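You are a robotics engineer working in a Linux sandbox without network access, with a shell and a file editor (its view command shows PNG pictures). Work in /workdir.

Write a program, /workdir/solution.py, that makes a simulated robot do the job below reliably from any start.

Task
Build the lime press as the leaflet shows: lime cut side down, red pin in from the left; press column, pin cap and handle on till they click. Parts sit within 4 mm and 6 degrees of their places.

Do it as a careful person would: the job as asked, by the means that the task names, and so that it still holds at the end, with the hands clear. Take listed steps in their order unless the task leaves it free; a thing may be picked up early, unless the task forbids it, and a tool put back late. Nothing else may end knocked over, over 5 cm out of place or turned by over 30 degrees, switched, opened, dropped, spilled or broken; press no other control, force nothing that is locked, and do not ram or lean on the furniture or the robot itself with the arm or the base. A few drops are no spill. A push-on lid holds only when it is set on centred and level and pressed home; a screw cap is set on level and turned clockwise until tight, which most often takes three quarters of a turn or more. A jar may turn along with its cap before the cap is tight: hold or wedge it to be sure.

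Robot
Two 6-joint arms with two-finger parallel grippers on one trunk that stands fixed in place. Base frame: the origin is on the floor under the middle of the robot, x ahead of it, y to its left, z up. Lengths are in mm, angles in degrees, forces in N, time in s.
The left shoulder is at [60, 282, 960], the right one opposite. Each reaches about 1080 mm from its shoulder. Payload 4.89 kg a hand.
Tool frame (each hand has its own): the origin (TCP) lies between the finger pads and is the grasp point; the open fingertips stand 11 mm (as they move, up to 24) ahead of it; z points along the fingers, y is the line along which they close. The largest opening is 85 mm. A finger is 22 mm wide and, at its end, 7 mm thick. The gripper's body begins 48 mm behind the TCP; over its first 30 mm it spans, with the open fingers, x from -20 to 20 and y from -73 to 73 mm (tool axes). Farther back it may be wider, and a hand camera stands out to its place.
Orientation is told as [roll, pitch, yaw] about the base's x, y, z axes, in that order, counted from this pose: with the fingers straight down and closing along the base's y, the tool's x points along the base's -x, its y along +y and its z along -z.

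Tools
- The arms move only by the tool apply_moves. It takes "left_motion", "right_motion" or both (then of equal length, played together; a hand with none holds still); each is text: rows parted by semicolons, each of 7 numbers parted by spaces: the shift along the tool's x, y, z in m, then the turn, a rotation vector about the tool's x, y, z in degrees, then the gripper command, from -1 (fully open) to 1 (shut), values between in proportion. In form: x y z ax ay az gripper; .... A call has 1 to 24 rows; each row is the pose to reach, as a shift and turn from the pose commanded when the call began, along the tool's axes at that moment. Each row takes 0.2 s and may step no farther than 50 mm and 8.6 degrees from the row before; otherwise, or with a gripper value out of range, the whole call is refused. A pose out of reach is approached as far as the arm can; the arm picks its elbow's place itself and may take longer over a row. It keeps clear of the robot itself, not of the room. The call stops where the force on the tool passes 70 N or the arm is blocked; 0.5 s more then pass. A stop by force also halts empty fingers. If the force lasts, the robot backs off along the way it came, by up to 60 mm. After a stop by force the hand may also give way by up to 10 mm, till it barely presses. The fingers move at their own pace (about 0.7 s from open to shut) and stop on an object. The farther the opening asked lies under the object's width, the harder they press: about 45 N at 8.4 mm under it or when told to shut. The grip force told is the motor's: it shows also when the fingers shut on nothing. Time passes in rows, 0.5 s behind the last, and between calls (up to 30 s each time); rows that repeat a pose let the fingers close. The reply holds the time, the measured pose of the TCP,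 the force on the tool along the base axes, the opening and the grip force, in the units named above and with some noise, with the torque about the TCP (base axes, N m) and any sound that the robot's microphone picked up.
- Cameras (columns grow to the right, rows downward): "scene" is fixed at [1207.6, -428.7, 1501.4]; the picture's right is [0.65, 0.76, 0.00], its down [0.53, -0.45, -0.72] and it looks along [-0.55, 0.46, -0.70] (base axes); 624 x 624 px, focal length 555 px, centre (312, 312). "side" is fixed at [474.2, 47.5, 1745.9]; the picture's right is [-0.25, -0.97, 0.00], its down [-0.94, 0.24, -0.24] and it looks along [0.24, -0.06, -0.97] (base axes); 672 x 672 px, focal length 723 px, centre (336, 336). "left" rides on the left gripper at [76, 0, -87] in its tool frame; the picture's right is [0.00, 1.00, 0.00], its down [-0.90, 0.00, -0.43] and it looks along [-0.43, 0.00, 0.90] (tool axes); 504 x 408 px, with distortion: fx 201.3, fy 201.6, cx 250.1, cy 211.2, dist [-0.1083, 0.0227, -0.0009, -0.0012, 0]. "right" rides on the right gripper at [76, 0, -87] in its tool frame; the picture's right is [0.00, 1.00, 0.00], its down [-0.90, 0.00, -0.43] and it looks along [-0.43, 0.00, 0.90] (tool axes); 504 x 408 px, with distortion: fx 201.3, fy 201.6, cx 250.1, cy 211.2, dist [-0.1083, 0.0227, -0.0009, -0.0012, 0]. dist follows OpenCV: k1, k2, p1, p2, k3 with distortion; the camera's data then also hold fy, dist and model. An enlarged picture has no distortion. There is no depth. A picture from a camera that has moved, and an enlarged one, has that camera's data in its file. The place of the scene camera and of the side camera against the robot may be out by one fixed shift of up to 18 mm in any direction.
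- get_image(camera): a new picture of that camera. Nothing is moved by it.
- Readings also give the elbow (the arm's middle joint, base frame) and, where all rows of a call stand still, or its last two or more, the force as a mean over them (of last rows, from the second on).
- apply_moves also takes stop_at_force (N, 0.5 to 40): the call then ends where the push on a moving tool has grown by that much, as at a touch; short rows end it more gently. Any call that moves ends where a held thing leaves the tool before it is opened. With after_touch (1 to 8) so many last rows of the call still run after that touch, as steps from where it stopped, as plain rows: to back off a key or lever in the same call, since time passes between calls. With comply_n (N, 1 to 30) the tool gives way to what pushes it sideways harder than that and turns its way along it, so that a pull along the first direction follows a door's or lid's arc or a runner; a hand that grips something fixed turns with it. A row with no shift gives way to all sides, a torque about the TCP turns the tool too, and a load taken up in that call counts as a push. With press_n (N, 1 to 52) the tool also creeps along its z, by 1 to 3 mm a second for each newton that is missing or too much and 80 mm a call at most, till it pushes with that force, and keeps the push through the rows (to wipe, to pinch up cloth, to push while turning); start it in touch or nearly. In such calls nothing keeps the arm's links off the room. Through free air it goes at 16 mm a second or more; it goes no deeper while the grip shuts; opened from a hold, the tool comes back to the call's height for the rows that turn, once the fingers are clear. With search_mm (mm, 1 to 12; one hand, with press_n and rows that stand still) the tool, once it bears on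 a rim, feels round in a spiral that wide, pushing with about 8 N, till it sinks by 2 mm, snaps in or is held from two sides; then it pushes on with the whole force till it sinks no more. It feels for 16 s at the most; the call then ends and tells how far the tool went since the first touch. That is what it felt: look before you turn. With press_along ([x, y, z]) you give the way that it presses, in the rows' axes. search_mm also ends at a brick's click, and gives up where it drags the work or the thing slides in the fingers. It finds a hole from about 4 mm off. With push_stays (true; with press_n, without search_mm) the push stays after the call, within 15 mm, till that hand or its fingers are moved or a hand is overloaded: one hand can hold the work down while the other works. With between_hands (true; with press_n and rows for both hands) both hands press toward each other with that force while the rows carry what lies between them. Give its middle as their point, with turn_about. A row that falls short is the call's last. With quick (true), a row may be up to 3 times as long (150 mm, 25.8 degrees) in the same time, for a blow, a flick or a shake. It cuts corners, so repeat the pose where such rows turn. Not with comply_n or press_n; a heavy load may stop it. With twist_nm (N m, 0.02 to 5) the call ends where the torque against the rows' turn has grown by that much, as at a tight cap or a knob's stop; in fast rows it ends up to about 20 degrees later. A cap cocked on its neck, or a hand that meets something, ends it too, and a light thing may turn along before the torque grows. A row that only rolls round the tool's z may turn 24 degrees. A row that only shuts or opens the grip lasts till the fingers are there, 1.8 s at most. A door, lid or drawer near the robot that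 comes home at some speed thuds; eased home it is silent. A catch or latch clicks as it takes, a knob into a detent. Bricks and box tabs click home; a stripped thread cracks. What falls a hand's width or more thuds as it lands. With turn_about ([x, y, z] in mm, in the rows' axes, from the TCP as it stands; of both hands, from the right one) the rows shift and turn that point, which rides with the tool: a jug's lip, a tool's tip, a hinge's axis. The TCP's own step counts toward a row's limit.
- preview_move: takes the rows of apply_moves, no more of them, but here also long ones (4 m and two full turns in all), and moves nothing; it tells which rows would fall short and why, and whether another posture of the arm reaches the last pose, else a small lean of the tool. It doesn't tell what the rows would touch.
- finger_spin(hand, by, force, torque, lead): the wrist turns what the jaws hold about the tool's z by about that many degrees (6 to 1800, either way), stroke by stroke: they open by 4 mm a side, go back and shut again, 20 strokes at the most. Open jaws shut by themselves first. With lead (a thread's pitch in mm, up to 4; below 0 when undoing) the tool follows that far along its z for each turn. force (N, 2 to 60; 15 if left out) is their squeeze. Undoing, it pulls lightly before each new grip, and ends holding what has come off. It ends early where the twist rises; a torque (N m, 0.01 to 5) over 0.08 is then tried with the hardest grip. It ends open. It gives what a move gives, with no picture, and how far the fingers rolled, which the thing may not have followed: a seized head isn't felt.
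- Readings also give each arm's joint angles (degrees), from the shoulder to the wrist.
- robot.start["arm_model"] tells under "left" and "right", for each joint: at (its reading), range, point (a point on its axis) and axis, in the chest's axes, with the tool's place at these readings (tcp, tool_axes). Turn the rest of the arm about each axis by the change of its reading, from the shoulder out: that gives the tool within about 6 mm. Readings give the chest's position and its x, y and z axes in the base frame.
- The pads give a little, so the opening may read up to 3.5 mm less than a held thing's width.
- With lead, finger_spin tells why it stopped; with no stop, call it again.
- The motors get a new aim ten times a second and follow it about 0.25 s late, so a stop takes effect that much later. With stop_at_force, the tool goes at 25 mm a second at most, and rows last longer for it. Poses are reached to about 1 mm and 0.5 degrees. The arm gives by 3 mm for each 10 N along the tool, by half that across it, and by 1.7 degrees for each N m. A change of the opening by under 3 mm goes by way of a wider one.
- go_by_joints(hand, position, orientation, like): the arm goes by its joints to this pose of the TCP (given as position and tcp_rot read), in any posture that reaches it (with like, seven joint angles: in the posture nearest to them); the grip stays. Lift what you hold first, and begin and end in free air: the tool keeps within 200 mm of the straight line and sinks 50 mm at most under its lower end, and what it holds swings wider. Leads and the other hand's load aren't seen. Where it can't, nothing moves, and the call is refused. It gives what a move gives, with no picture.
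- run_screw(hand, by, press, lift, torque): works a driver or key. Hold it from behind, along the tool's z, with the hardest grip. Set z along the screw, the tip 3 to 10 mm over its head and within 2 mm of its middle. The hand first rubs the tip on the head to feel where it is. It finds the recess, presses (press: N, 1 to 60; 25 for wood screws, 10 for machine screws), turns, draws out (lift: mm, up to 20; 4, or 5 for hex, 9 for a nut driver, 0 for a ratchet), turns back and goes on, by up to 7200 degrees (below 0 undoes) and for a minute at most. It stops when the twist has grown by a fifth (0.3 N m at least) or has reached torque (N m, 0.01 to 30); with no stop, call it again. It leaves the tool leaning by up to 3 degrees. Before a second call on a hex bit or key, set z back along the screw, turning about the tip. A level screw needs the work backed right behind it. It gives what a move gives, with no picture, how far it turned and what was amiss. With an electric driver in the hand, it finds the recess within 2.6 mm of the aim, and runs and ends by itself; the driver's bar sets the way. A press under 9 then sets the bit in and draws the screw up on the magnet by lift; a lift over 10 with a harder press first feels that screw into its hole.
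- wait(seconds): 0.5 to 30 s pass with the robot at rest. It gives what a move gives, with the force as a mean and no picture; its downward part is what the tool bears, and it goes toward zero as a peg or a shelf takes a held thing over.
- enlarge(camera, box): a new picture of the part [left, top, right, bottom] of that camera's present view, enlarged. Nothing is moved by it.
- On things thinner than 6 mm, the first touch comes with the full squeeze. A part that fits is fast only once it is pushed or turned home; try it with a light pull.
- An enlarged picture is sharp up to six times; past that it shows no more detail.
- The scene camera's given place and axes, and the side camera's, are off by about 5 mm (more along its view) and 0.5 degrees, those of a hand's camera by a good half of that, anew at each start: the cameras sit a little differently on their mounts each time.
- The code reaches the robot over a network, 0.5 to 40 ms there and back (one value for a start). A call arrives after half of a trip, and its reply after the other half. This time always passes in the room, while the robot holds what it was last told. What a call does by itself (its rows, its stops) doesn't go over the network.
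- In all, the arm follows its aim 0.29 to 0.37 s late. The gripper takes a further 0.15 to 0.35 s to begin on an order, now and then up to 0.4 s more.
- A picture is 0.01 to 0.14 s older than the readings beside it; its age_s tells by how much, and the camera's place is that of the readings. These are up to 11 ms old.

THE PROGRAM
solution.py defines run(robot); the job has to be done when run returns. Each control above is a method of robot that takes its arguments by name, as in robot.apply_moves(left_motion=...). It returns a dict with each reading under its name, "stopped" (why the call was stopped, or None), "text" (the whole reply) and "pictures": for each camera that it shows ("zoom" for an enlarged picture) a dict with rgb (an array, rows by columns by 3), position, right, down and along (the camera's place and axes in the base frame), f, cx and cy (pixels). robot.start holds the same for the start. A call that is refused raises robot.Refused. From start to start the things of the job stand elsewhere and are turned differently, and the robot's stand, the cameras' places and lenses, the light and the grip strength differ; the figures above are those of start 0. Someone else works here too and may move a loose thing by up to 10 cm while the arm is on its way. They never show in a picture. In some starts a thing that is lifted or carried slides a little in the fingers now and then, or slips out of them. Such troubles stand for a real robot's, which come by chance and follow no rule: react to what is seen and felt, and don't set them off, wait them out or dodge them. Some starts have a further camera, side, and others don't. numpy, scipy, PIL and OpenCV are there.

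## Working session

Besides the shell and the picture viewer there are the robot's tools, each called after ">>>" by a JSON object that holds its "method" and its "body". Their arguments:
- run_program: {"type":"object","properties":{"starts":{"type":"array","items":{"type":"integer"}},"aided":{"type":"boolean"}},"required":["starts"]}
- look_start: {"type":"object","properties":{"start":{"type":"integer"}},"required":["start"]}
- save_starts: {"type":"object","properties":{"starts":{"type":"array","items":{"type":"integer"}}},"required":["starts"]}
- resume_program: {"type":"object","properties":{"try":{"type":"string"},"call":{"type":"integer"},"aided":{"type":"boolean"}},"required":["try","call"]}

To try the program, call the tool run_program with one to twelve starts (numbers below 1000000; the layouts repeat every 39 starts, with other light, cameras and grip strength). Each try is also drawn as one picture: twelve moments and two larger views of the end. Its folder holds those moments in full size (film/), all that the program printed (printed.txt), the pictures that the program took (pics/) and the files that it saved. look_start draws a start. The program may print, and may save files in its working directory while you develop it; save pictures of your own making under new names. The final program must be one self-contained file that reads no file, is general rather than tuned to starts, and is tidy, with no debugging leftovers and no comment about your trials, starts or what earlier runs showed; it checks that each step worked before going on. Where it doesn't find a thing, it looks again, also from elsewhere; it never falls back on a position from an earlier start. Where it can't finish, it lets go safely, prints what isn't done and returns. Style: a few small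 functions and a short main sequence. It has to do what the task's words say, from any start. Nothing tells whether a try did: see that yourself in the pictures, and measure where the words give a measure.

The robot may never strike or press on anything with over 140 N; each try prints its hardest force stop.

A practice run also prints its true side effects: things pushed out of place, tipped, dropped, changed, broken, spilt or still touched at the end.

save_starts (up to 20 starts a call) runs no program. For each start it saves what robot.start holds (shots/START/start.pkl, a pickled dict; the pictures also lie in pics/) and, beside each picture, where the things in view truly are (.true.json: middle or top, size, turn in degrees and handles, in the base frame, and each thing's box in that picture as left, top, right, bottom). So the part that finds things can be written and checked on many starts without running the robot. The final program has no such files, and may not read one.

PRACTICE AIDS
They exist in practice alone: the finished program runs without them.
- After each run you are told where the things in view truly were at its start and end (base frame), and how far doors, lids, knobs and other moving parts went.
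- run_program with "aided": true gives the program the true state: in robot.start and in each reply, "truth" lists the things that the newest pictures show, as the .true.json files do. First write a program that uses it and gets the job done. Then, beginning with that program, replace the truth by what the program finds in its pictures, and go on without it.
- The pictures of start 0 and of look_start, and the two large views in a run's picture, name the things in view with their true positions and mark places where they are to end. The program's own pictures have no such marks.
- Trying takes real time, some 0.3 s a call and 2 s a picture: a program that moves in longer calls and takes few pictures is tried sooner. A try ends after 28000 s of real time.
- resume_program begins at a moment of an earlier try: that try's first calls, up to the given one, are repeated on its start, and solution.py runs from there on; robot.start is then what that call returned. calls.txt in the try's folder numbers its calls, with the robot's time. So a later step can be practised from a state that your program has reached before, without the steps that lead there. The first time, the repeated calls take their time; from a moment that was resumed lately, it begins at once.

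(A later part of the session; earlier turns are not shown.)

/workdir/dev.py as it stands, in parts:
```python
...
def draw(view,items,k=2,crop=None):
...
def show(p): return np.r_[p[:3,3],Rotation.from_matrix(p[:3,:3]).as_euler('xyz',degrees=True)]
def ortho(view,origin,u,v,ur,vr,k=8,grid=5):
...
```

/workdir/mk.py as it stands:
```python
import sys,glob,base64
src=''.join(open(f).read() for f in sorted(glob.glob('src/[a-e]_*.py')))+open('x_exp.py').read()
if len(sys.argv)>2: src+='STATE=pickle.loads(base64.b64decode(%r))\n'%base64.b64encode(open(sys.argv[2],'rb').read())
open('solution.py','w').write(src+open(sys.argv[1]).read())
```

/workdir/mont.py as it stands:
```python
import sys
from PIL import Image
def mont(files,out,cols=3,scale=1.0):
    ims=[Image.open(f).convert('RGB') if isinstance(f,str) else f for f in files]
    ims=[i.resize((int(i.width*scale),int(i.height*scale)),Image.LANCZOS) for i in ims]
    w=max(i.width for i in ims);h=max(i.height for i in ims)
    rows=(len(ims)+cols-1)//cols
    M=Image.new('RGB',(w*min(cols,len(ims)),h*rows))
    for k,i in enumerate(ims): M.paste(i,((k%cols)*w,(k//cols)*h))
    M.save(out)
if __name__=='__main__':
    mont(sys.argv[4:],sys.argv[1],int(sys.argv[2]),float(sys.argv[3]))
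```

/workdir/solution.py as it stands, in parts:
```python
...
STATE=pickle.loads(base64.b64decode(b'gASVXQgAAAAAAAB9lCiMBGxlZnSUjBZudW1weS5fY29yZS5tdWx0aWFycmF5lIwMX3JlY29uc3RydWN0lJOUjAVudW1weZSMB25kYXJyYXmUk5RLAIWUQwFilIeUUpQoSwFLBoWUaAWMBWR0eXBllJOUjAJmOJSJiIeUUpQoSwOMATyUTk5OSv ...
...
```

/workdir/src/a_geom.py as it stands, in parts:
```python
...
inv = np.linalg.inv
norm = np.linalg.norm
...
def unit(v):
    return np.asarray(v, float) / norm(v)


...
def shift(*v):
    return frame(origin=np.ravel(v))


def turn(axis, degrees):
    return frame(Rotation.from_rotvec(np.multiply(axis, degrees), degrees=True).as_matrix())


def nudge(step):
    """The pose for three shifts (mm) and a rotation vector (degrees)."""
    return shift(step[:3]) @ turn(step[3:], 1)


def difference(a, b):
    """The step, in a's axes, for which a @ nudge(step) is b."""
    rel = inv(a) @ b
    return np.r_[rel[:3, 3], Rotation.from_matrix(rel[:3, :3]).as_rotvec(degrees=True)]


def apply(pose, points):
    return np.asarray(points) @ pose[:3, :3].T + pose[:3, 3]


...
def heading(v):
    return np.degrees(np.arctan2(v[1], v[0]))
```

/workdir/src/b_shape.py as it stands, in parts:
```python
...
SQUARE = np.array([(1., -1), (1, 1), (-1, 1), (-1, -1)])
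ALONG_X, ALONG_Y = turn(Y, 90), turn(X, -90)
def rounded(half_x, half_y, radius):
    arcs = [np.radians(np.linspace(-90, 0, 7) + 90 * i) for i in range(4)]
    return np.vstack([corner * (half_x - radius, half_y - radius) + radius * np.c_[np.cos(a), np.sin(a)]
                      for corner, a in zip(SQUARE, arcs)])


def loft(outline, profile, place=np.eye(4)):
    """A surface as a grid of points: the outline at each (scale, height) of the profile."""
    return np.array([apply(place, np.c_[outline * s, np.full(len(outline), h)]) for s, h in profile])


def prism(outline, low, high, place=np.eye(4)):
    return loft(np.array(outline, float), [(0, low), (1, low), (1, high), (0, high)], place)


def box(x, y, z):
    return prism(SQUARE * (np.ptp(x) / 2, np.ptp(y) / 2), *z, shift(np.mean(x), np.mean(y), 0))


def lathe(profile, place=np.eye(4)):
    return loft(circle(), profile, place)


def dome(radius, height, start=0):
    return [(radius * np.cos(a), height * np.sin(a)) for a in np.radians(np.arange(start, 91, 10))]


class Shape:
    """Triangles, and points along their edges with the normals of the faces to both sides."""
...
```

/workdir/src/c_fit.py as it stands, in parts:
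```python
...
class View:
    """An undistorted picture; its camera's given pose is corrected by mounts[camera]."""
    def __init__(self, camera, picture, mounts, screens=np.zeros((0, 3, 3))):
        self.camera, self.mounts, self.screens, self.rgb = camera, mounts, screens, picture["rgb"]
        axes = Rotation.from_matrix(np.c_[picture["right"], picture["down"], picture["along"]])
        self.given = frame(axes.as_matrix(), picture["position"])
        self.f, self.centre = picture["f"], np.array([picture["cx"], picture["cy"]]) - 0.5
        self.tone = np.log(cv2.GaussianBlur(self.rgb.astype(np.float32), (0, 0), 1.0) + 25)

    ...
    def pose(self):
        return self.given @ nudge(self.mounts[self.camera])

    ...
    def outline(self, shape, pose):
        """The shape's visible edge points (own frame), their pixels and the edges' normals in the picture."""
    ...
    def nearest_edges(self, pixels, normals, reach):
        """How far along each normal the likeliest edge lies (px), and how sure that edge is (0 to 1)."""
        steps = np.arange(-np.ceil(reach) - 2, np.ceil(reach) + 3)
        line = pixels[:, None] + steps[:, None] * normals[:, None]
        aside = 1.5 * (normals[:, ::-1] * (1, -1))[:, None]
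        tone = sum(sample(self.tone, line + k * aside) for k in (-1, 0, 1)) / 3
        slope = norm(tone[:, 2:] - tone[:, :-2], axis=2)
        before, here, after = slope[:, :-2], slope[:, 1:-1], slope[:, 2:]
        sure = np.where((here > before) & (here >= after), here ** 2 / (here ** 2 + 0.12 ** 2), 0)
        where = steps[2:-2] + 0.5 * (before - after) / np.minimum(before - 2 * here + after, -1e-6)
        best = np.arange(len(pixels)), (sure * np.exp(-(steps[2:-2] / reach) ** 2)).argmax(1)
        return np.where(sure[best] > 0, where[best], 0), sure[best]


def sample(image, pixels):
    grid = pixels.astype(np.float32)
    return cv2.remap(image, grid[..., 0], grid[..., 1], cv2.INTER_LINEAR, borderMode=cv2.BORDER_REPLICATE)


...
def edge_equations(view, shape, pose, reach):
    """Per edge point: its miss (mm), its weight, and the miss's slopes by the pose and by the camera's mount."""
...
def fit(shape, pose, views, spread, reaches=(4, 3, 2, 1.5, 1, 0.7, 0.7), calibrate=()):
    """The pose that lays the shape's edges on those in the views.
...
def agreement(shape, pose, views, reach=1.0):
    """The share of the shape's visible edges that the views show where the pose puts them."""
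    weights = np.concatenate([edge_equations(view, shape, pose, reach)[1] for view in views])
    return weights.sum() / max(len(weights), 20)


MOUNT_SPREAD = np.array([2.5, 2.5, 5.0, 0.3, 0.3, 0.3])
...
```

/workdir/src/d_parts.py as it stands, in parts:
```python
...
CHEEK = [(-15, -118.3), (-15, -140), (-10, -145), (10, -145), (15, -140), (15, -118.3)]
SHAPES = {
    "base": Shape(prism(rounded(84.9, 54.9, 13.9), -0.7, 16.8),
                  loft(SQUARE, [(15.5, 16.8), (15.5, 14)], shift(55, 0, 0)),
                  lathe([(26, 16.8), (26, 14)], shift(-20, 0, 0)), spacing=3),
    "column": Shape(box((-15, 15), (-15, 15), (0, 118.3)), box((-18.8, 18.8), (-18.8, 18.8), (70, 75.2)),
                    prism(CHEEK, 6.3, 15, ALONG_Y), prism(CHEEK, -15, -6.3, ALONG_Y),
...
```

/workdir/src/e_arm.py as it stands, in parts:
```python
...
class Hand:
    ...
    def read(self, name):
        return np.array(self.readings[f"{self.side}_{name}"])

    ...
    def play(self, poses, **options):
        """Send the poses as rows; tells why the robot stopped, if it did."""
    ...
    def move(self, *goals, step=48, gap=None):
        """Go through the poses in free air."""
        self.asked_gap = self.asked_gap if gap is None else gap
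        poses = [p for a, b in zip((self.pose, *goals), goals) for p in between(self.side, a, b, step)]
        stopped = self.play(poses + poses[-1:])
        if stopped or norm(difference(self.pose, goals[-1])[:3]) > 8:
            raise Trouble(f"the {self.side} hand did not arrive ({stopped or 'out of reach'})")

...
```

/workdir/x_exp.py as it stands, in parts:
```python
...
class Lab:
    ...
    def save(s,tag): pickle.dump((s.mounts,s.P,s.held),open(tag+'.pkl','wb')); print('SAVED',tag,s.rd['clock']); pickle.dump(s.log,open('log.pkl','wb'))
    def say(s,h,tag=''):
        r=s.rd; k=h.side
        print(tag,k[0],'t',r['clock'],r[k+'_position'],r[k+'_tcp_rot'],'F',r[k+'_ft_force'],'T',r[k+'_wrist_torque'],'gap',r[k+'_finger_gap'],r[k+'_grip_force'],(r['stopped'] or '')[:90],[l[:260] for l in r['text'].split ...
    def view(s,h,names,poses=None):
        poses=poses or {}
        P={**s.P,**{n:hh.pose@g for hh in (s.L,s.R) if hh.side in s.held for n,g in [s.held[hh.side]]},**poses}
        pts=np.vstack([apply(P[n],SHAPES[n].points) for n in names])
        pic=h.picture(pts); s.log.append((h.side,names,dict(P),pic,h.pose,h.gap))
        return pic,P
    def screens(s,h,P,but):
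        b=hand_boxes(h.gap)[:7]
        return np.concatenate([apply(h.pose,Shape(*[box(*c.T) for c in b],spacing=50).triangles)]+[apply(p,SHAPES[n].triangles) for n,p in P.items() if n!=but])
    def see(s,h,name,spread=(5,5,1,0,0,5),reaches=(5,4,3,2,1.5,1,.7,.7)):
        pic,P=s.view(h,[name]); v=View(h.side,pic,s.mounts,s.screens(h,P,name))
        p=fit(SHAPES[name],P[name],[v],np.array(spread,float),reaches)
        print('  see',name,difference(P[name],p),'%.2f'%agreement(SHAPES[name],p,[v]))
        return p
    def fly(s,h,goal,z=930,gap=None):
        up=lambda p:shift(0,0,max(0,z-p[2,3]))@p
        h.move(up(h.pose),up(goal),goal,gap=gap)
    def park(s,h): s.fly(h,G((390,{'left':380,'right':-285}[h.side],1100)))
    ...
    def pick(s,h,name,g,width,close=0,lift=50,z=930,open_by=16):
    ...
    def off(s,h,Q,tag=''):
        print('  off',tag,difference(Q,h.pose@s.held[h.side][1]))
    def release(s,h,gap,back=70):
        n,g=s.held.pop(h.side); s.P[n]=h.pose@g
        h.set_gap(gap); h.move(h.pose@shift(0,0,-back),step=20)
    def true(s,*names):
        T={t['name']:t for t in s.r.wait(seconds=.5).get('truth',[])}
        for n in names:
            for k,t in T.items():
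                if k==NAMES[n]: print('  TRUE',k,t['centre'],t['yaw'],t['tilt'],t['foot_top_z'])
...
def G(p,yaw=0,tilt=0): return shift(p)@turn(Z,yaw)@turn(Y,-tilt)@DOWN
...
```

>>> {"method": "resume_program", "body": {"try": "015_start38", "call": 21}}

```text
start 38: the program ran to its end; ended at 229 s after 93 calls; force stops 0; side effects: none; picture: runs/016_start38/film.png
truly, at the start (base frame, mm): press base middle [657.0, 21.0, 749.0], turned -95.0 degrees; juice beaker middle [668.0, -355.0, 766.0], turned -107.0 degrees; ring bracket middle [564.0, 250.0, 762.0], turned -90.0 degrees; press funnel middle [507.0, -16.0, 756.0], turned 114.0 degrees; press strainer middle [582.0, -332.0, 748.0], turned -105.0 degrees; key lime half middle [461.0, -136.0, 751.0], turned 76.0 degrees; press lever middle [651.0, -125.0, 759.0], turned -90.0 degrees; pivot pin middle [552.0, 161.0, 756.0], turned 90.0 degrees; press column middle [708.0, 338.0, 812.0], turned -83.0 degrees; pin cap middle [524.0, -135.0, 756.0], turned 92.0 degrees; lever handle middle [552.0, -185.0, 757.0], turned -90.0 degrees; left press parts tray middle [612.0, 210.0, 754.0], turned -90.0 degrees; right press parts tray middle [612.0, -180.0, 748.0], turned -90.0 degrees
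truly, at the end (base frame, mm): press base middle [657.0, 21.0, 749.0], turned -95.0 degrees; juice beaker middle [668.0, -355.0, 766.0], turned -107.0 degrees; ring bracket middle [564.0, 250.0, 762.0], turned -90.0 degrees; press funnel middle [507.0, -16.0, 756.0], turned 114.0 degrees; press strainer middle [582.0, -332.0, 748.0], turned -105.0 degrees; key lime half middle [461.0, -136.0, 751.0], turned 76.0 degrees; press lever middle [651.0, -125.0, 759.0], turned -90.0 degrees; pivot pin middle [552.0, 161.0, 756.0], turned 90.0 degrees; press column middle [708.0, 338.0, 812.0], turned -83.0 degrees; pin cap middle [524.0, -135.0, 756.0], turned 92.0 degrees; lever handle middle [552.0, -185.0, 757.0], turned -90.0 degrees; right press parts tray middle [612.0, -180.0, 748.0], turned -90.0 degrees
skip beaker 0 10 [ 527.13 -469.23 1088.84] [ 682.21 -355.    867.76]
skip lime 0 45 [ 249.81 -284.32  949.66] [ 414.27 -136.    842.47]
skip lime 80 35 [ 326.44 -424.74 1038.43] [ 455.77 -165.67  849.19]
skip handle 0 45 [ 306.48 -328.6   950.87] [ 505.52 -185.    848.51]
skip cap 0 45 [ 300.26 -282.4   952.54] [ 477.27 -135.    847.51]
skip pin 0 45 [315.01 306.21 950.78] [505.27 160.75 847.51]
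skip bracket 0 45 [258.68 385.46 974.95] [482.97 250.   874.21]
skip column 0 45 [ 368.65  454.34 1025.64] [627.17 338.   924.91]
SAVED views 229.0
```

```bash
cd /workdir && python3 - <<'E'
import re
s=open('src/c_fit.py').read()
s=s.replace('''self.tone = np.log(cv2.GaussianBlur(self.rgb.astype(np.float32), (0, 0), 1.0) + 25)''','''self.tone, self.level = (cv2.GaussianBlur(self.rgb.astype(np.float32), (0, 0), blur) for blur in (1, 4))''')
s=s.replace('''        slope = norm(tone[:, 2:] - tone[:, :-2], axis=2)
''','''        slope = norm((tone[:, 2:] - tone[:, :-2]) / (sample(self.level, pixels[:, None]) + 25), axis=2)
''')
open('src/c_fit.py','w').write(s)
E
cat > t3.py <<'E'
from dev import *
log=pickle.load(open('runs/016_start38/log.pkl','rb'))
print([(i,l[1][0],round(l[3]['f'])) for i,l in enumerate(log)])
mounts,P,_=pickle.load(open('runs/015_start38/calib.pkl','rb'))
ims=[]
for l in log:
    if l[1][0]=='lever':
        v=View(l[0],l[3],mounts); ims.append(v)
p=fit(SHAPES['lever'],P['lever'],ims,np.array([3,3,3,2,2,2.])); print(show(p))
out=[ortho(ims[2],apply(p,(0,-5.8,0)),p[:3,0],p[:3,2],(-130,15),(-28,22),k=9),ortho(ims[3],apply(p,(0,5.8,0)),p[:3,0],p[:3,2],(-130,15),(-28,22),k=9),ortho(ims[0],apply(p,(0,0,6.5)),p[:3,0],p[:3,1],(-130,15),(-25,25),k=9)]
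mont(out,'v/m.png',1)
print([v.pose[:3,3] for v in ims])
E
python3 t3.py
```

```text
[(0, 'beaker', 882), (1, 'beaker', 878), (2, 'beaker', 982), (3, 'beaker', 991), (4, 'beaker', 922), (5, 'strainer', 1115), (6, 'strainer', 1179), (7, 'strainer', 1092), (8, 'strainer', 1086), (9, 'strainer', 1100), (10, 'strainer', 1090), (11, 'lime', 1179), (12, 'lime', 1179), (13, 'lime', 1184), (14, 'lever', 569), (15, 'lever', 876), (16, 'lever', 713), (17, 'lever', 741), (18, 'lever', 804), (19, 'handle', 841), (20, 'handle', 1054), (21, 'handle', 1043), (22, 'handle', 989), (23, 'cap', 1184), (24, 'cap', 1185), (25, 'cap', 1182), (26, 'cap', 1182), (27, 'funnel', 941), (28, 'funnel', 1185), (29, 'funnel', 1130), (30, 'funnel', 1024), (31, 'funnel', 955), (32, 'pin', 1182), (33, 'pin', 1174), (34, 'pin', 1090), (35, 'pin', 1136), (36, 'bracket', 589), (37, 'bracket', 722), (38, 'bracket', 740), (39, 'bracket', 734), (40, 'column', 1035), (41, 'column', 591), (42, 'column', 668), (43, 'column', 935)]
[ 707.91 -125.44  762.1     0.19    0.02    0.1 ]
[array([ 593.75, -127.48,  982.85]), array([ 452.6 , -127.27,  876.94]), array([ 620.72, -297.08,  911.76]), array([604.47,  -3.21, 950.11]), array([688.2 , -80.92, 983.14])]
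```

View /workdir/v/m.png

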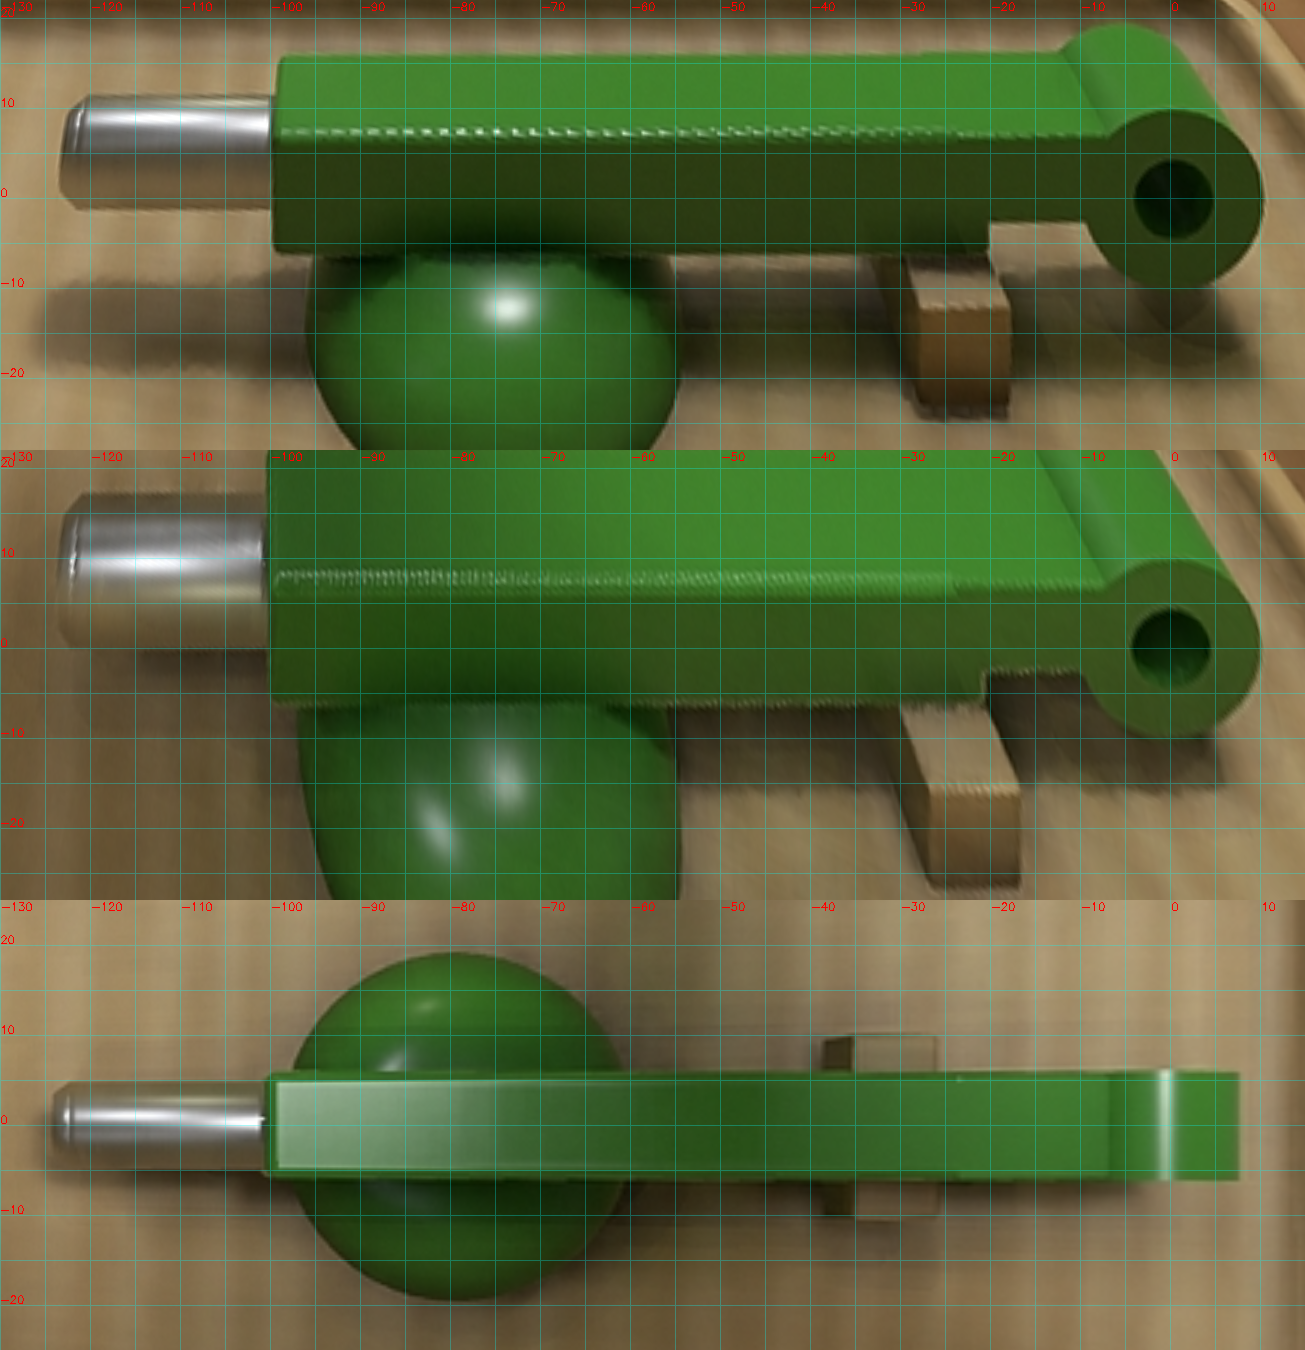

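```bash
cd /workdir && cat > m6.py <<'E'
from dev import *
from scipy.spatial import cKDTree
def base(hx,hy,r,top,sx,sh,rx,rr):
    return [prism(rounded(hx,hy,r),0,top),loft(SQUARE,[(sh,top),(sh,14)],shift(sx,0,0)),lathe([(rr,top),(rr,14)],shift(rx,0,0))]
def column(h,c,c0,c1,top,ch,s,w1,p,hz,hr,seam):
    cheek=[(-h,-seam),(-h,-top+ch),(-h+ch,-top),(h-ch,-top),(h,-top+ch),(h,-seam)]
    ck=np.array(cheek)-[0,-130]
    return [box((-h,h),(-h,h),(0,seam)),box((-c,c),(-c,c),(c0,c1)),prism(ck,s,h,shift(0,0,130)@ALONG_Y),prism(ck,-h,-s,shift(0,0,130)@ALONG_Y),
      box((p,h),(-s,s),(seam,w1)),box((-h,-p),(-s,s),(seam,w1)),lathe([(hr,-h),(hr,h)],shift(0,0,hz)@ALONG_Y)]
def bracket(o,i,top,rx,ro,ri,rh,aw,ah):
    return [loft(SQUARE,[(i,0),(o,0),(o,top),(i,top),(i,0)]),lathe([(ri,0),(ro,0),(ro,rh),(ri,rh),(ri,0)],shift(rx,0,0)),box((rx+ro-2,-o),(-aw,aw),(0,ah))]
def pin(hr,hl,r,l,ch):
    return [lathe([(0,-l),(r-ch,-l),(r,-l+ch),(r,0),(hr,0),(hr,hl),(0,hl)],ALONG_Y)]
def funnel(ro,ri,top,cb,br,st,bi,c0,c1):
    return [lathe([(0,0),(6,0),(br,c0),(br,cb),(ro,cb),(ro,top),(ri,top),(ri,st),(bi,st),(bi,c1),(3,1)])]
def lever(er,hr,w,b0,b1,n0,nx,bx,sl,sr,dx,dr,dh,dz):
    return [lathe([(hr,-w),(er,-w),(er,w),(hr,w),(hr,-w)],ALONG_Y),prism([(bx,b0),(bx,-b1),(-7.1,-b1),(-9.6,n0),(nx,n0),(nx,b0)],-w,w,ALONG_Y),
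      lathe([(0,sl),(sr-1.5,sl),(sr,sl+1.5),(sr,bx)],ALONG_X),lathe(dome(dr,dh,-90),shift(dx,0,dz))]
def cap(r,l,hr):
    return [lathe([(0,-l),(r-1,-l),(r,-l+1),(r,0),(hr,0),(4,-2),(4,-9),(0,-9)],ALONG_Y)]
def handle(r,l,er,ch,hr):
    return [lathe([(0,-l),(er,-l),(r,-l+ch),(r,-ch),(er,0),(hr,0),(5,-2),(5,-20),(0,-20)],ALONG_X)]
def beaker(ro,ri,h,rb,fl):
    return [lathe([(0,0),(rb,0),(ro,h),(ri,h),(ri,fl),(0,fl)])]
def strainer(ro,ri,h,r2,h2,fl):
    return [lathe([(0,0),(ro,0),(ro,h),(ri,h),(r2,h2),(r2,fl),(0,fl)])]
def lime(r,h):
    return [lathe([(0,0)]+dome(r,h))]
D=lambda **k:{a:b+.013 for a,b in k.items()}
dims=dict(base=D(hx=85,hy=55,r=14,top=17.5,sx=55,sh=15.5,rx=-20,rr=26),
column=D(h=15,c=18.8,c0=70,c1=75.2,top=145,ch=5,s=6.3,w1=128.4,p=10,hz=133.2,hr=4.3,seam=118.3),
bracket=D(o=19.4,i=15.5,top=33.6,rx=-75,ro=31.8,ri=26.2,rh=11,aw=9,ah=11),pin=D(hr=11,hl=13.5,r=4,l=42,ch=1.6),
funnel=D(ro=29.5,ri=26.5,top=32,cb=22,br=25.6,st=25,bi=22,c0=12,c1=12.2),
lever=D(er=10,hr=4.3,w=5.8,b0=6.7,b1=7,n0=2.7,nx=-20.5,bx=-100,sl=-124,sr=5,dx=-75,dr=21,dh=7,dz=-11),
cap=D(r=11,l=16,hr=5.4),handle=D(r=12,l=70,er=10.5,ch=3,hr=6.4),beaker=D(ro=24.8,ri=22.3,h=52,rb=24.8,fl=3),strainer=D(ro=25.3,ri=23,h=16,r2=22,h2=15,fl=10),lime=D(r=21,h=22))
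mounts,P,_=pickle.load(open('runs/015_start38/calib.pkl','rb'))
log=pickle.load(open('runs/015_start38/log.pkl','rb'))[:10]+pickle.load(open('runs/016_start38/log.pkl','rb'))
V={n:[View(l[0],l[3],mounts) for l in log if l[1][0]==n] for n in dims}
free={n:np.array([3,3,.3 if n in('base','column','bracket','funnel','beaker','strainer','lime') else 2,.5,.5,3]) for n in dims}
P0=dict(P)
for n in dims: P[n]=fit(Shape(*globals()[n](**dims[n])),P[n],V[n],free[n],(4,3,2,1.5))
for reach in (1.5,1,1,.7,.7,.5,.5,.5):
    cols={}; k=12
    for n in dims: cols[n]=k; k+=6+len(dims[n])
    H=np.zeros((k,k)); g=np.zeros(k)
    H[range(12),range(12)]=np.tile(1/MOUNT_SPREAD**2,2)
    for n,d in dims.items():
        make=globals()[n]; s=Shape(*make(**d)); tree=cKDTree(s.points); ds=[]
        for key in d:
            s2=Shape(*make(**{**d,key:d[key]+1e-5})); ds.append((s2.points-s.points)/1e-5 if s2.points.shape==s.points.shape else 0*s.points)
        c=cols[n]; ii=np.arange(c,c+6+len(d)); H[ii,ii]+=1/np.r_[free[n],np.ones(len(d))]**2; g[c:c+6]+=difference(P[n],P0[n])/free[n]**2
        for v in V[n]:
            miss,wt,bp,bm=edge_equations(v,s,P[n],reach); idx=tree.query(v.outline(s,P[n])[0])[1]
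            J=np.hstack([bm,bp]+[(x[idx]*bp[:,:3]).sum(1)[:,None] for x in ds]); I=np.r_[np.arange(6)+6*(v.camera=='right'),ii]
            H[np.ix_(I,I)]+=J.T*wt/.36@J; g[I]+=J.T@(wt*miss)/.36
    st=np.linalg.solve(H,g); mounts['left']+=st[:6]; mounts['right']+=st[6:12]
    for n,d in dims.items():
        c=cols[n]; P[n]=P[n]@nudge(st[c:c+6])
        for key,x in zip(d,st[c+6:]): d[key]+=x
print(mounts); out=[]
for n,d in dims.items():
    s=Shape(*globals()[n](**d))
    print(n,show(P[n]),{k:round(float(v),2) for k,v in d.items()},[round(float(agreement(s,P[n],[v])),2) for v in V[n]])
    print('    single:',*[difference(P[n],fit(s,P[n],[v],np.array([3,3,3,0,0,2.]),(1.5,1,.7,.7)))[:3].round(1) for v in V[n]])
    if n!='base': out.append(draw(V[n][1],[(s,P[n])],k=1))
mont(out,'v/m.png',4,.8); pickle.dump((mounts,P,dims),open('ba38.pkl','wb'))
E
time python3 m6.py
```

```text
{'left': array([ 0.97,  0.55,  2.77, -0.02,  0.13,  0.34]), 'right': array([-1.42, -1.57, -0.5 , -0.21,  0.03,  0.1 ])}
base [657.23  21.06 740.36  -0.01   0.17  -5.19] {'hx': 84.51, 'hy': 54.51, 'r': 13.64, 'top': 15.84, 'sx': 54.69, 'sh': 15.66, 'rx': -19.93, 'rr': 25.98} [0.4, 0.5, 0.59, 0.43, 0.42, 0.46, 0.55, 0.46, 0.42, 0.61]
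    single: [-0.6 -0.1 -0.8] [-0.6 -0.3  0.3] [-0.1 -0.3 -0.1] [-0.  -0.6  0.1] [-0.1 -0.8 -0.4] [ 0.2  0.4 -0.1] [-0.2  0.4  0.7] [0.3 0.4 0.1] [ 0.3  0.6 -0.3] [ 0.4  0.2 -0.3]
column [709.05 338.09 739.98  -0.02   0.     7.04] {'h': 14.88, 'c': 18.66, 'c0': 69.41, 'c1': 74.63, 'top': 144.35, 'ch': 5.01, 's': 6.54, 'w1': 128.14, 'p': 9.7, 'hz': 132.71, 'hr': 4.4, 'seam': 117.66} [0.51, 0.68, 0.49, 0.53]
    single: [ 0.3  0.  -0.5] [-0.1  0.2  0.1] [-0.  -0.1  0.1] [-0.1  0.1 -0.4]
bracket [607.8  250.57 744.29   0.19  -0.08   0.06] {'o': 19.31, 'i': 15.44, 'top': 33.34, 'rx': -75.07, 'ro': 31.83, 'ri': 26.18, 'rh': 11.09, 'aw': 8.73, 'ah': 11.62} [0.5, 0.64, 0.61, 0.57]
    single: [-0.   0.  -0.1] [-0.  -0.1 -0.2] [0.  0.1 0.2] [ 0.1 -0.3  0.1]
pin [552.72 175.47 755.17   0.32  -0.     0.05] {'hr': 10.93, 'hl': 13.09, 'r': 3.99, 'l': 41.49, 'ch': 1.85} [0.73, 0.68, 0.67, 0.57]
    single: [-0.2  0.   0.4] [ 0.1 -0.9 -0.7] [-0.   0.1 -0. ] [ 0.1 -0.  -0.1]
funnel [ 508.14  -15.35  739.9     0.01   -0.14 -156.07] {'ro': 29.46, 'ri': 26.64, 'top': 31.56, 'cb': 21.63, 'br': 25.59, 'st': 24.19, 'bi': 22.0, 'c0': 11.65, 'c1': 11.46} [0.65, 0.79, 0.8, 0.72, 0.78]
    single: [ 0.2 -0.1  0.1] [0.  0.1 0. ] [ 0.1 -0.  -0. ] [-0.1  0.  -0.1] [-0.1  0.   0.1]
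lever [ 707.58 -125.34  762.65    0.32    0.1     0.13] {'er': 9.96, 'hr': 4.27, 'w': 5.8, 'b0': 6.23, 'b1': 6.68, 'n0': 2.79, 'nx': -20.69, 'bx': -99.44, 'sl': -123.31, 'sr': 4.97, 'dx': -75.38, 'dr': 21.04, 'dh': 5.11, 'dz': -12.58} [0.6, 0.51, 0.64, 0.59, 0.51]
    single: [-0.   0.2 -0.2] [ 0.1  0.  -0.1] [-0.   0.  -0.1] [ 0.  -0.1  0.1] [ 0.4 -0.1 -0.5]
cap [ 523.94 -127.52  755.73   -0.01    0.      0.34] {'r': 10.88, 'l': 15.9, 'hr': 5.26} [0.73, 0.72, 0.74, 0.85]
    single: [ 0.2  0.1 -0.9] [ 0.1 -0.4  0.3] [-0.2  0.1  0.1] [-0.  -0.   0.1]
handle [ 586.81 -185.46  756.8     0.01    0.01    0.11] {'r': 11.83, 'l': 68.94, 'er': 9.91, 'ch': 1.83, 'hr': 6.41} [0.52, 0.61, 0.51, 0.55]
    single: [ 0.  -0.1 -0.2] [-0.3 -0.9  0.8] [-0.5  0.8  1.2] [ 0.  -0.2 -1.4]
beaker [ 667.53 -355.14  740.32   -0.18   -0.04  -17.52] {'ro': 24.42, 'ri': 22.29, 'h': 51.37, 'rb': 24.79, 'fl': 2.41} [0.58, 0.72, 0.76, 0.78, 0.61]
    single: [0.  0.  0.1] [ 0.1 -0.  -0.1] [-0.   0.1 -0.1] [ 0.  -0.  -0.1] [-0.2 -0.2 -0.1]
strainer [ 581.99 -332.45  740.2     0.07    0.05  -15.05] {'ro': 25.43, 'ri': 22.84, 'h': 15.71, 'r2': 21.84, 'h2': 14.67, 'fl': 10.18} [0.61, 0.6, 0.68, 0.77, 0.86, 0.72]
    single: [ 0.1  0.3 -0.1] [ 0.  -0.2 -0. ] [-0.1 -0.  -0.2] [ 0.1 -0.   0.2] [-0.  0. -0.] [ 0.  -0.1  0.1]
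lime [ 460.47 -136.82  740.36   -0.11   -0.07  165.89] {'r': 21.11, 'h': 24.29} [0.62, 0.67, 0.7]
    single: [-0.1 -0.2  0.9] [-0.1  0.3 -0.3] [ 0.2 -0.1  0.4]
real	0m15.006s
user	0m19.304s
sys	0m2.716s
```

View /workdir/v/m.png

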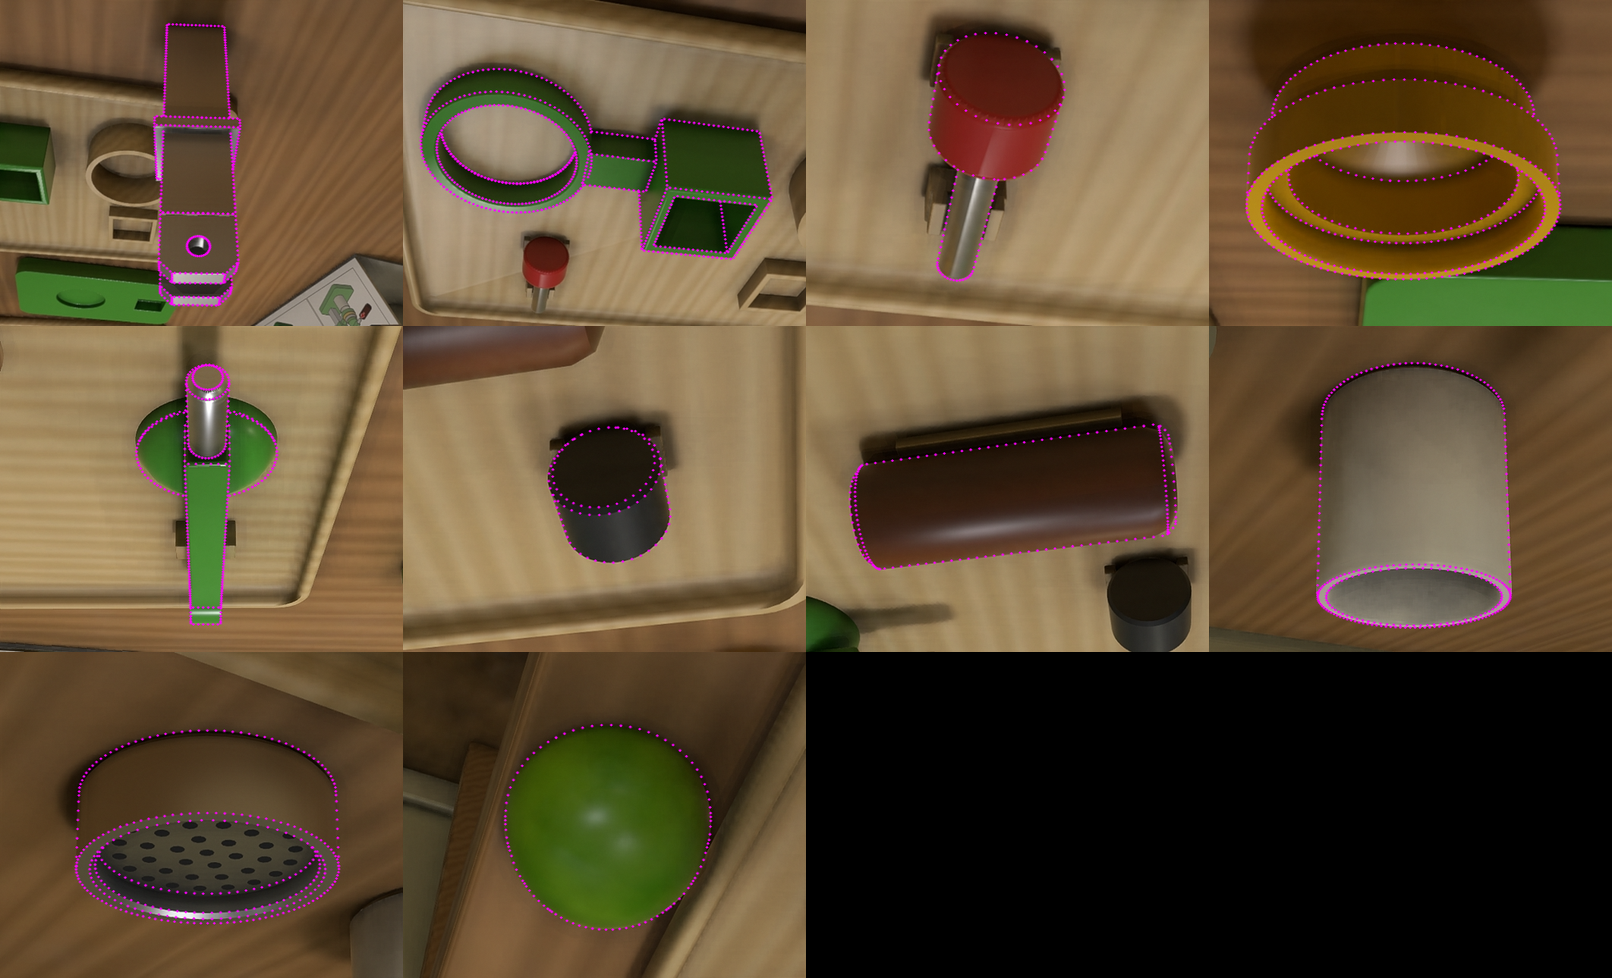

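```bash
cd /workdir && python3 - <<'E'
s=open('src/d_parts.py').read()
i=s.index('CHEEK =')
s=s[:i]+'''CHEEK = [(-14.9, -118), (-14.9, -139.6), (-9.9, -144.6), (9.9, -144.6), (14.9, -139.6), (14.9, -118)]
BAR = [(-99.4, 6.3), (-99.4, -6.7), (-7.3, -6.7), (-9.6, 2.8), (-20.7, 2.8), (-20.7, 6.3)]
SHAPES = {
    "base": Shape(prism(rounded(84.6, 54.6, 13.7), 0.3, 16.3),
                  loft(SQUARE, [(15.65, 16.3), (15.65, 14)], shift(54.8, 0, 0)),
                  lathe([(26, 16.3), (26, 14)], shift(-20, 0, 0)), spacing=3),
    "column": Shape(box((-14.9, 14.9), (-14.9, 14.9), (0.2, 118)), box((-18.7, 18.7), (-18.7, 18.7), (69.6, 74.9)),
                    prism(CHEEK, 6.5, 14.9, ALONG_Y), prism(CHEEK, -14.9, -6.5, ALONG_Y),
                    box((9.7, 14.9), (-6.5, 6.5), (118, 128.4)), box((-14.9, -9.7), (-6.5, 6.5), (118, 128.4)),
                    lathe([(4.4, -14.9), (4.4, 14.9)], shift(0, 0, 133) @ ALONG_Y)),
    "beaker": Shape(lathe([(0, 0.3), (24.8, 0.3), (24.4, 51.7), (22.3, 51.7), (22.3, 2.7), (0, 2.7)])),
    "bracket": Shape(loft(SQUARE, [(15.45, 0), (19.3, 0), (19.3, 33.3), (15.45, 33.3), (15.45, 0)]),
                     lathe([(26.2, 0), (31.8, 0), (31.8, 11.1), (26.2, 11.1), (26.2, 0)], shift(-75, 0, 0)),
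                     box((-45, -19.3), (-8.7, 8.7), (0, 11.6))),
    "funnel": Shape(lathe([(0, 0), (6, 0), (25.6, 11.7), (25.6, 21.7), (29.45, 21.7), (29.45, 31.6), (26.65, 31.6),
                           (26.65, 24.2), (22, 24.2), (22, 11.5), (3, 1)])),
    "strainer": Shape(lathe([(0, 0.2), (25.4, 0.2), (25.4, 15.9), (22.85, 15.9), (21.85, 14.9), (21.85, 10.4),
                             (0, 10.4)])),
    "lime": Shape(lathe([(0, 0)] + dome(21.1, 24.4))),
    "lever": Shape(lathe([(4.3, -5.8), (10, -5.8), (10, 5.8), (4.3, 5.8), (4.3, -5.8)], ALONG_Y),
                   prism(BAR, -5.8, 5.8, ALONG_Y), lathe(dome(21, 5.1, -90), shift(-75.4, 0, -12.6)),
                   lathe([(0, -123.3), (3.5, -123.3), (5, -121.8), (5, -99.4)], ALONG_X)),
    "pin": Shape(lathe([(0, -41.5), (2.2, -41.5), (4, -39.7), (4, 0), (10.9, 0), (10.9, 13.1), (0, 13.1)], ALONG_Y)),
    "cap": Shape(lathe([(0, -15.9), (9.9, -15.9), (10.9, -14.9), (10.9, 0), (5.3, 0), (4, -2), (4, -9), (0, -9)],
                       ALONG_Y)),
    "handle": Shape(lathe([(0, -69), (9.9, -69), (11.85, -67.1), (11.85, -1.9), (9.9, 0), (6.4, 0), (5, -2), (5, -20),
                           (0, -20)], ALONG_X)),
}
'''
open('src/d_parts.py','w').write(s)
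E
cat > e2.py <<'E'
def run(robot):
    s=Lab(robot,STATE); h=s.L
    h.move(G((720,20,940)),G((720,20,900)))
    p0=h.pose; cmd=np.zeros(3)
    def step(d,n=1,rep=1):
        nonlocal cmd
        d=np.array(d,float); cmd=cmd+d
        h.play([shift(d*(i+1)/n)@h.pose for i in range(n)]+[shift(d)@h.pose]*rep)
        print(cmd,'err',h.pose[:3,3]-p0[:3,3]-cmd,difference(p0,h.pose)[3:],h.read('joint angles')[[0,1,3,4]])
    for d in [(0,0,0)]*2+[(0,.3,0)]*4+[(0,-.3,0)]*4+[(.3,0,0)]*3+[(-.3,0,0)]*3+[(0,0,-3)]*2+[(0,2,0),(0,-2,0),(0,0,5),(0,0,-5)]: step(d)
    step((0,0,0),1,8)
    for d in [(0,0,20),(0,0,-20)]: step(d,8)
E
python3 mk.py e2.py runs/015_start38/calib.pkl
```

```text
(no output)
```

>>> {"method": "resume_program", "body": {"try": "015_start38", "call": 21}}

```text
start 38: the program ran to its end; ended at 74 s after 26 calls; force stops 0; side effects: none; picture: runs/017_start38/film.png
truly, at the start (base frame, mm): press base middle [657.0, 21.0, 749.0], turned -95.0 degrees; juice beaker middle [668.0, -355.0, 766.0], turned -107.0 degrees; ring bracket middle [564.0, 250.0, 762.0], turned -90.0 degrees; press funnel middle [507.0, -16.0, 756.0], turned 114.0 degrees; press strainer middle [582.0, -332.0, 748.0], turned -105.0 degrees; key lime half middle [461.0, -136.0, 751.0], turned 76.0 degrees; press lever middle [651.0, -125.0, 759.0], turned -90.0 degrees; pivot pin middle [552.0, 161.0, 756.0], turned 90.0 degrees; press column middle [708.0, 338.0, 812.0], turned -83.0 degrees; pin cap middle [524.0, -135.0, 756.0], turned 92.0 degrees; lever handle middle [552.0, -185.0, 757.0], turned -90.0 degrees; left press parts tray middle [612.0, 210.0, 754.0], turned -90.0 degrees; right press parts tray middle [612.0, -180.0, 748.0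], turned -90.0 degrees
truly, at the end (base frame, mm): press base middle [657.0, 21.0, 749.0], turned -95.0 degrees; juice beaker middle [668.0, -355.0, 766.0], turned -107.0 degrees; ring bracket middle [564.0, 250.0, 762.0], turned -90.0 degrees; press funnel middle [507.0, -16.0, 756.0], turned 114.0 degrees; press strainer middle [582.0, -332.0, 748.0], turned -105.0 degrees; key lime half middle [461.0, -136.0, 751.0], turned 76.0 degrees; press lever middle [651.0, -125.0, 759.0], turned -90.0 degrees; pivot pin middle [552.0, 161.0, 756.0], turned 90.0 degrees; press column middle [708.0, 338.0, 812.0], turned -83.0 degrees; pin cap middle [524.0, -135.0, 756.0], turned 92.0 degrees; lever handle middle [552.0, -185.0, 757.0], turned -90.0 degrees; lime press leaflet middle [947.0, -90.0, 873.0], turned -103.0 degrees; left press parts tray middle [612.0, 210.0, 754.0], turned -90.0 degrees; right press parts tray middle [612.0, -180.0, 748.0], turned -90.0 degrees
[0. 0. 0.] err [0.  0.  0.2] [-0.  0.  0.] [ 21.2  43.2  65.8 108.6]
[0. 0. 0.] err [0.  0.  0.1] [-0.  0.  0.] [ 21.2  43.2  65.8 108.6]
[0.  0.3 0. ] err [ 0.  -0.3  0.1] [-0.  0.  0.] [ 21.2  43.2  65.8 108.6]
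[0.  0.6 0. ] err [ 0.  -0.6  0.1] [-0.  0.  0.] [ 21.2  43.2  65.8 108.6]
[0.  0.9 0. ] err [-0.4 -0.2  0.6] [-0.  0.  0.] [ 21.2  43.1  66.  108.8]
[0.  1.2 0. ] err [-0.4 -0.5  0.5] [-0.  0.  0.] [ 21.2  43.1  66.  108.7]
[0.  0.9 0. ] err [-0.4 -0.2  0.5] [-0.  0.  0.] [ 21.2  43.1  66.  108.7]
[0.  0.6 0. ] err [-0.4  0.1  0.5] [-0.  0.  0.] [ 21.2  43.1  66.  108.7]
[0.  0.3 0. ] err [ 0.  -0.2  0.3] [-0.  0.  0.] [ 21.2  43.2  65.8 108.6]
[ 0. -0.  0.] err [0.  0.1 0.4] [-0.  0.  0.] [ 21.2  43.2  65.8 108.6]
[ 0.3 -0.   0. ] err [-0.3  0.1  0.3] [-0.  0.  0.] [ 21.2  43.2  65.8 108.6]
[ 0.6 -0.   0. ] err [ 0.1 -0.8  0.4] [-0.  0.  0.] [ 21.3  43.4  65.5 108.5]
[ 0.9 -0.   0. ] err [-0.2 -0.7  0.4] [-0.  0.  0.] [ 21.3  43.4  65.5 108.5]
[ 0.6 -0.   0. ] err [ 0.1 -0.7  0.4] [-0.  0.  0.] [ 21.3  43.4  65.5 108.5]
[ 0.3 -0.   0. ] err [ 0.3 -0.6  0.4] [-0.  0.  0.] [ 21.3  43.3  65.6 108.5]
[-0. -0.  0.] err [0.2 0.  1.2] [-0.  0.  0.] [ 21.2  43.2  65.7 108.5]
[-0. -0. -3.] err [0.1 0.  1.3] [-0.  0.  0.] [ 21.2  43.3  65.9 108.9]
[-0. -0. -6.] err [0.3 0.1 1.1] [-0.  0.  0.] [ 21.2  43.5  66.1 109.2]
[-0.  2. -6.] err [1.1 0.2 1.3] [-0.  0.  0.] [ 21.1  43.4  66.2 109.3]
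[-0.  0. -6.] err [0.2 0.3 1. ] [-0.  0.  0.] [ 21.2  43.5  66.1 109.3]
[-0.  0. -1.] err [ 0.7 -0.7  1.2] [-0.  0.  0.] [ 21.3  43.3  65.6 108.6]
[-0.  0. -6.] err [0.8 0.9 0.9] [-0.  0.  0.] [ 21.2  43.5  66.1 109.3]
[-0.  0. -6.] err [0.7 0.8 1. ] [-0.  0.  0.] [ 21.2  43.5  66.1 109.3]
[-0.  0. 14.] err [ 0.8 -0.2  0.3] [-0.  0.  0.] [ 21.2  42.7  64.6 106.9]
[-0.  0. -6.] err [ 0.2 -0.8  1.1] [-0.  0.  0.] [ 21.3  43.5  66.  109.2]
```

```bash
cd /workdir && cat >> x_exp.py <<'E'
def press(s,h,d,force,search=None,n=4):
    o=dict(press_n=force,press_along=(h.pose[:3,:3].T@unit(d)).round(5).tolist())
    if search: o['search_mm']=search
    t=s.rd['clock']; h.play([h.pose]*n,**o); s.say(h,'press%s %.1fs'%(force,s.rd['clock']-t))
def relsee(s,h,target):
    n,g=s.held[h.side]
    pic,P=s.view(h,[n]); out=[]
    v=View(h.side,pic,s.mounts,s.screens(h,P,n)); p=fit(SHAPES[n],P[n],[v],np.array([1.5,1.5,1.5,1,1,1.]),(2,1.5,1,.7,.7)); print('  held',n,difference(P[n],p),'%.2f'%agreement(SHAPES[n],p,[v]))
    pic,P=s.view(h,[target]); v=View(h.side,pic,s.mounts,s.screens(h,P,target)); q=fit(SHAPES[target],P[target],[v],np.array([1.5,1.5,1.5,.2,.2,1.]),(2,1.5,1,.7,.7)); print('  target',target,difference(P[target],q),'%.2f'%agreement(SHAPES[target],q,[v]))
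    return p,q
def put(s,h,target,rel,above,force=6,search=4,z=930,gap=60,back=70,err=(0,0,0),hover=15):
    n,g=s.held[h.side]
    s.fly(h,shift(0,0,above+hover)@s.P[target]@rel@inv(g),z=z)
    p,q=relsee(s,h,target); s.P[target]=q; g=inv(h.pose)@p; s.held[h.side]=n,g; Q=q@rel
    if n in('beaker','funnel','strainer','lime'): Q=Q@turn(Z,heading((inv(Q)@p)[:3,0]))
    h.move(shift(0,0,above)@Q@shift(err)@inv(g),step=10); s.off(h,Q,'pre')
    press(s,h,-Z,force,search); s.off(h,Q)
    s.release(h,gap,back)
def facing(s,n,yaw=0): s.P[n]=shift(s.P[n][:3,3])@turn(Z,yaw)
E
cat > e3.py <<'E'
def run(robot):
    s=Lab(robot,STATE); L,R=s.L,s.R
    s.mounts={'left':np.array([0.97,0.55,2.77,-0.02,0.13,0.34]),'right':np.array([-1.42,-1.57,-0.5,-0.21,0.03,0.1])}
    s.P['beaker']=s.P['base']@shift(-20,0,12)
    s.pick(L,'bracket',G((0,0,35),0),39)
    put(s,L,'column',shift(0,0,75),72,z=970,gap=52,back=90,err=(0,1.2,0))
    s.P['bracket']=s.see(L,'bracket',(2,2,2,1,1,2)); print(difference(s.P['column'],s.P['bracket'])); s.true('bracket','column'); s.save('bracket')
    facing(s,'funnel'); s.pick(L,'funnel',G((0,0,23+18),0),59,open_by=14)
    put(s,L,'bracket',shift(-75,0,-10.5),16,search=None,force=3,gap=70,back=70,hover=20)
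    s.P['funnel']=s.see(L,'funnel',(2,2,2,1,1,0)); print(difference(s.P['bracket'],s.P['funnel'])); s.true('funnel'); s.park(L); s.save('funnel')
    facing(s,'strainer'); s.pick(R,'strainer',G((0,0,8.5+20.6),0),51,open_by=14)
    put(s,R,'funnel',turn(Z,0)@shift(0,0,24.2),10,force=4,gap=62,back=70)
    s.P['strainer']=s.see(R,'strainer',(2,2,2,1,1,0)); print(difference(s.P['funnel'],s.P['strainer'])); s.true('strainer'); s.save('strainer')
    facing(s,'lime'); s.pick(R,'lime',G((0,0,6+22.2),0),42,close=37,open_by=14)
    put(s,R,'strainer',shift(0,0,10.4),8,force=3,search=None,gap=54,back=70)
    s.P['lime']=s.see(R,'lime',(2,2,2,0,0,0)); print(difference(s.P['strainer'],s.P['lime'])); s.true('lime'); s.save('lime')
E
python3 mk.py e3.py runs/015_start38/beaker.pkl
```

```text
(no output)
```

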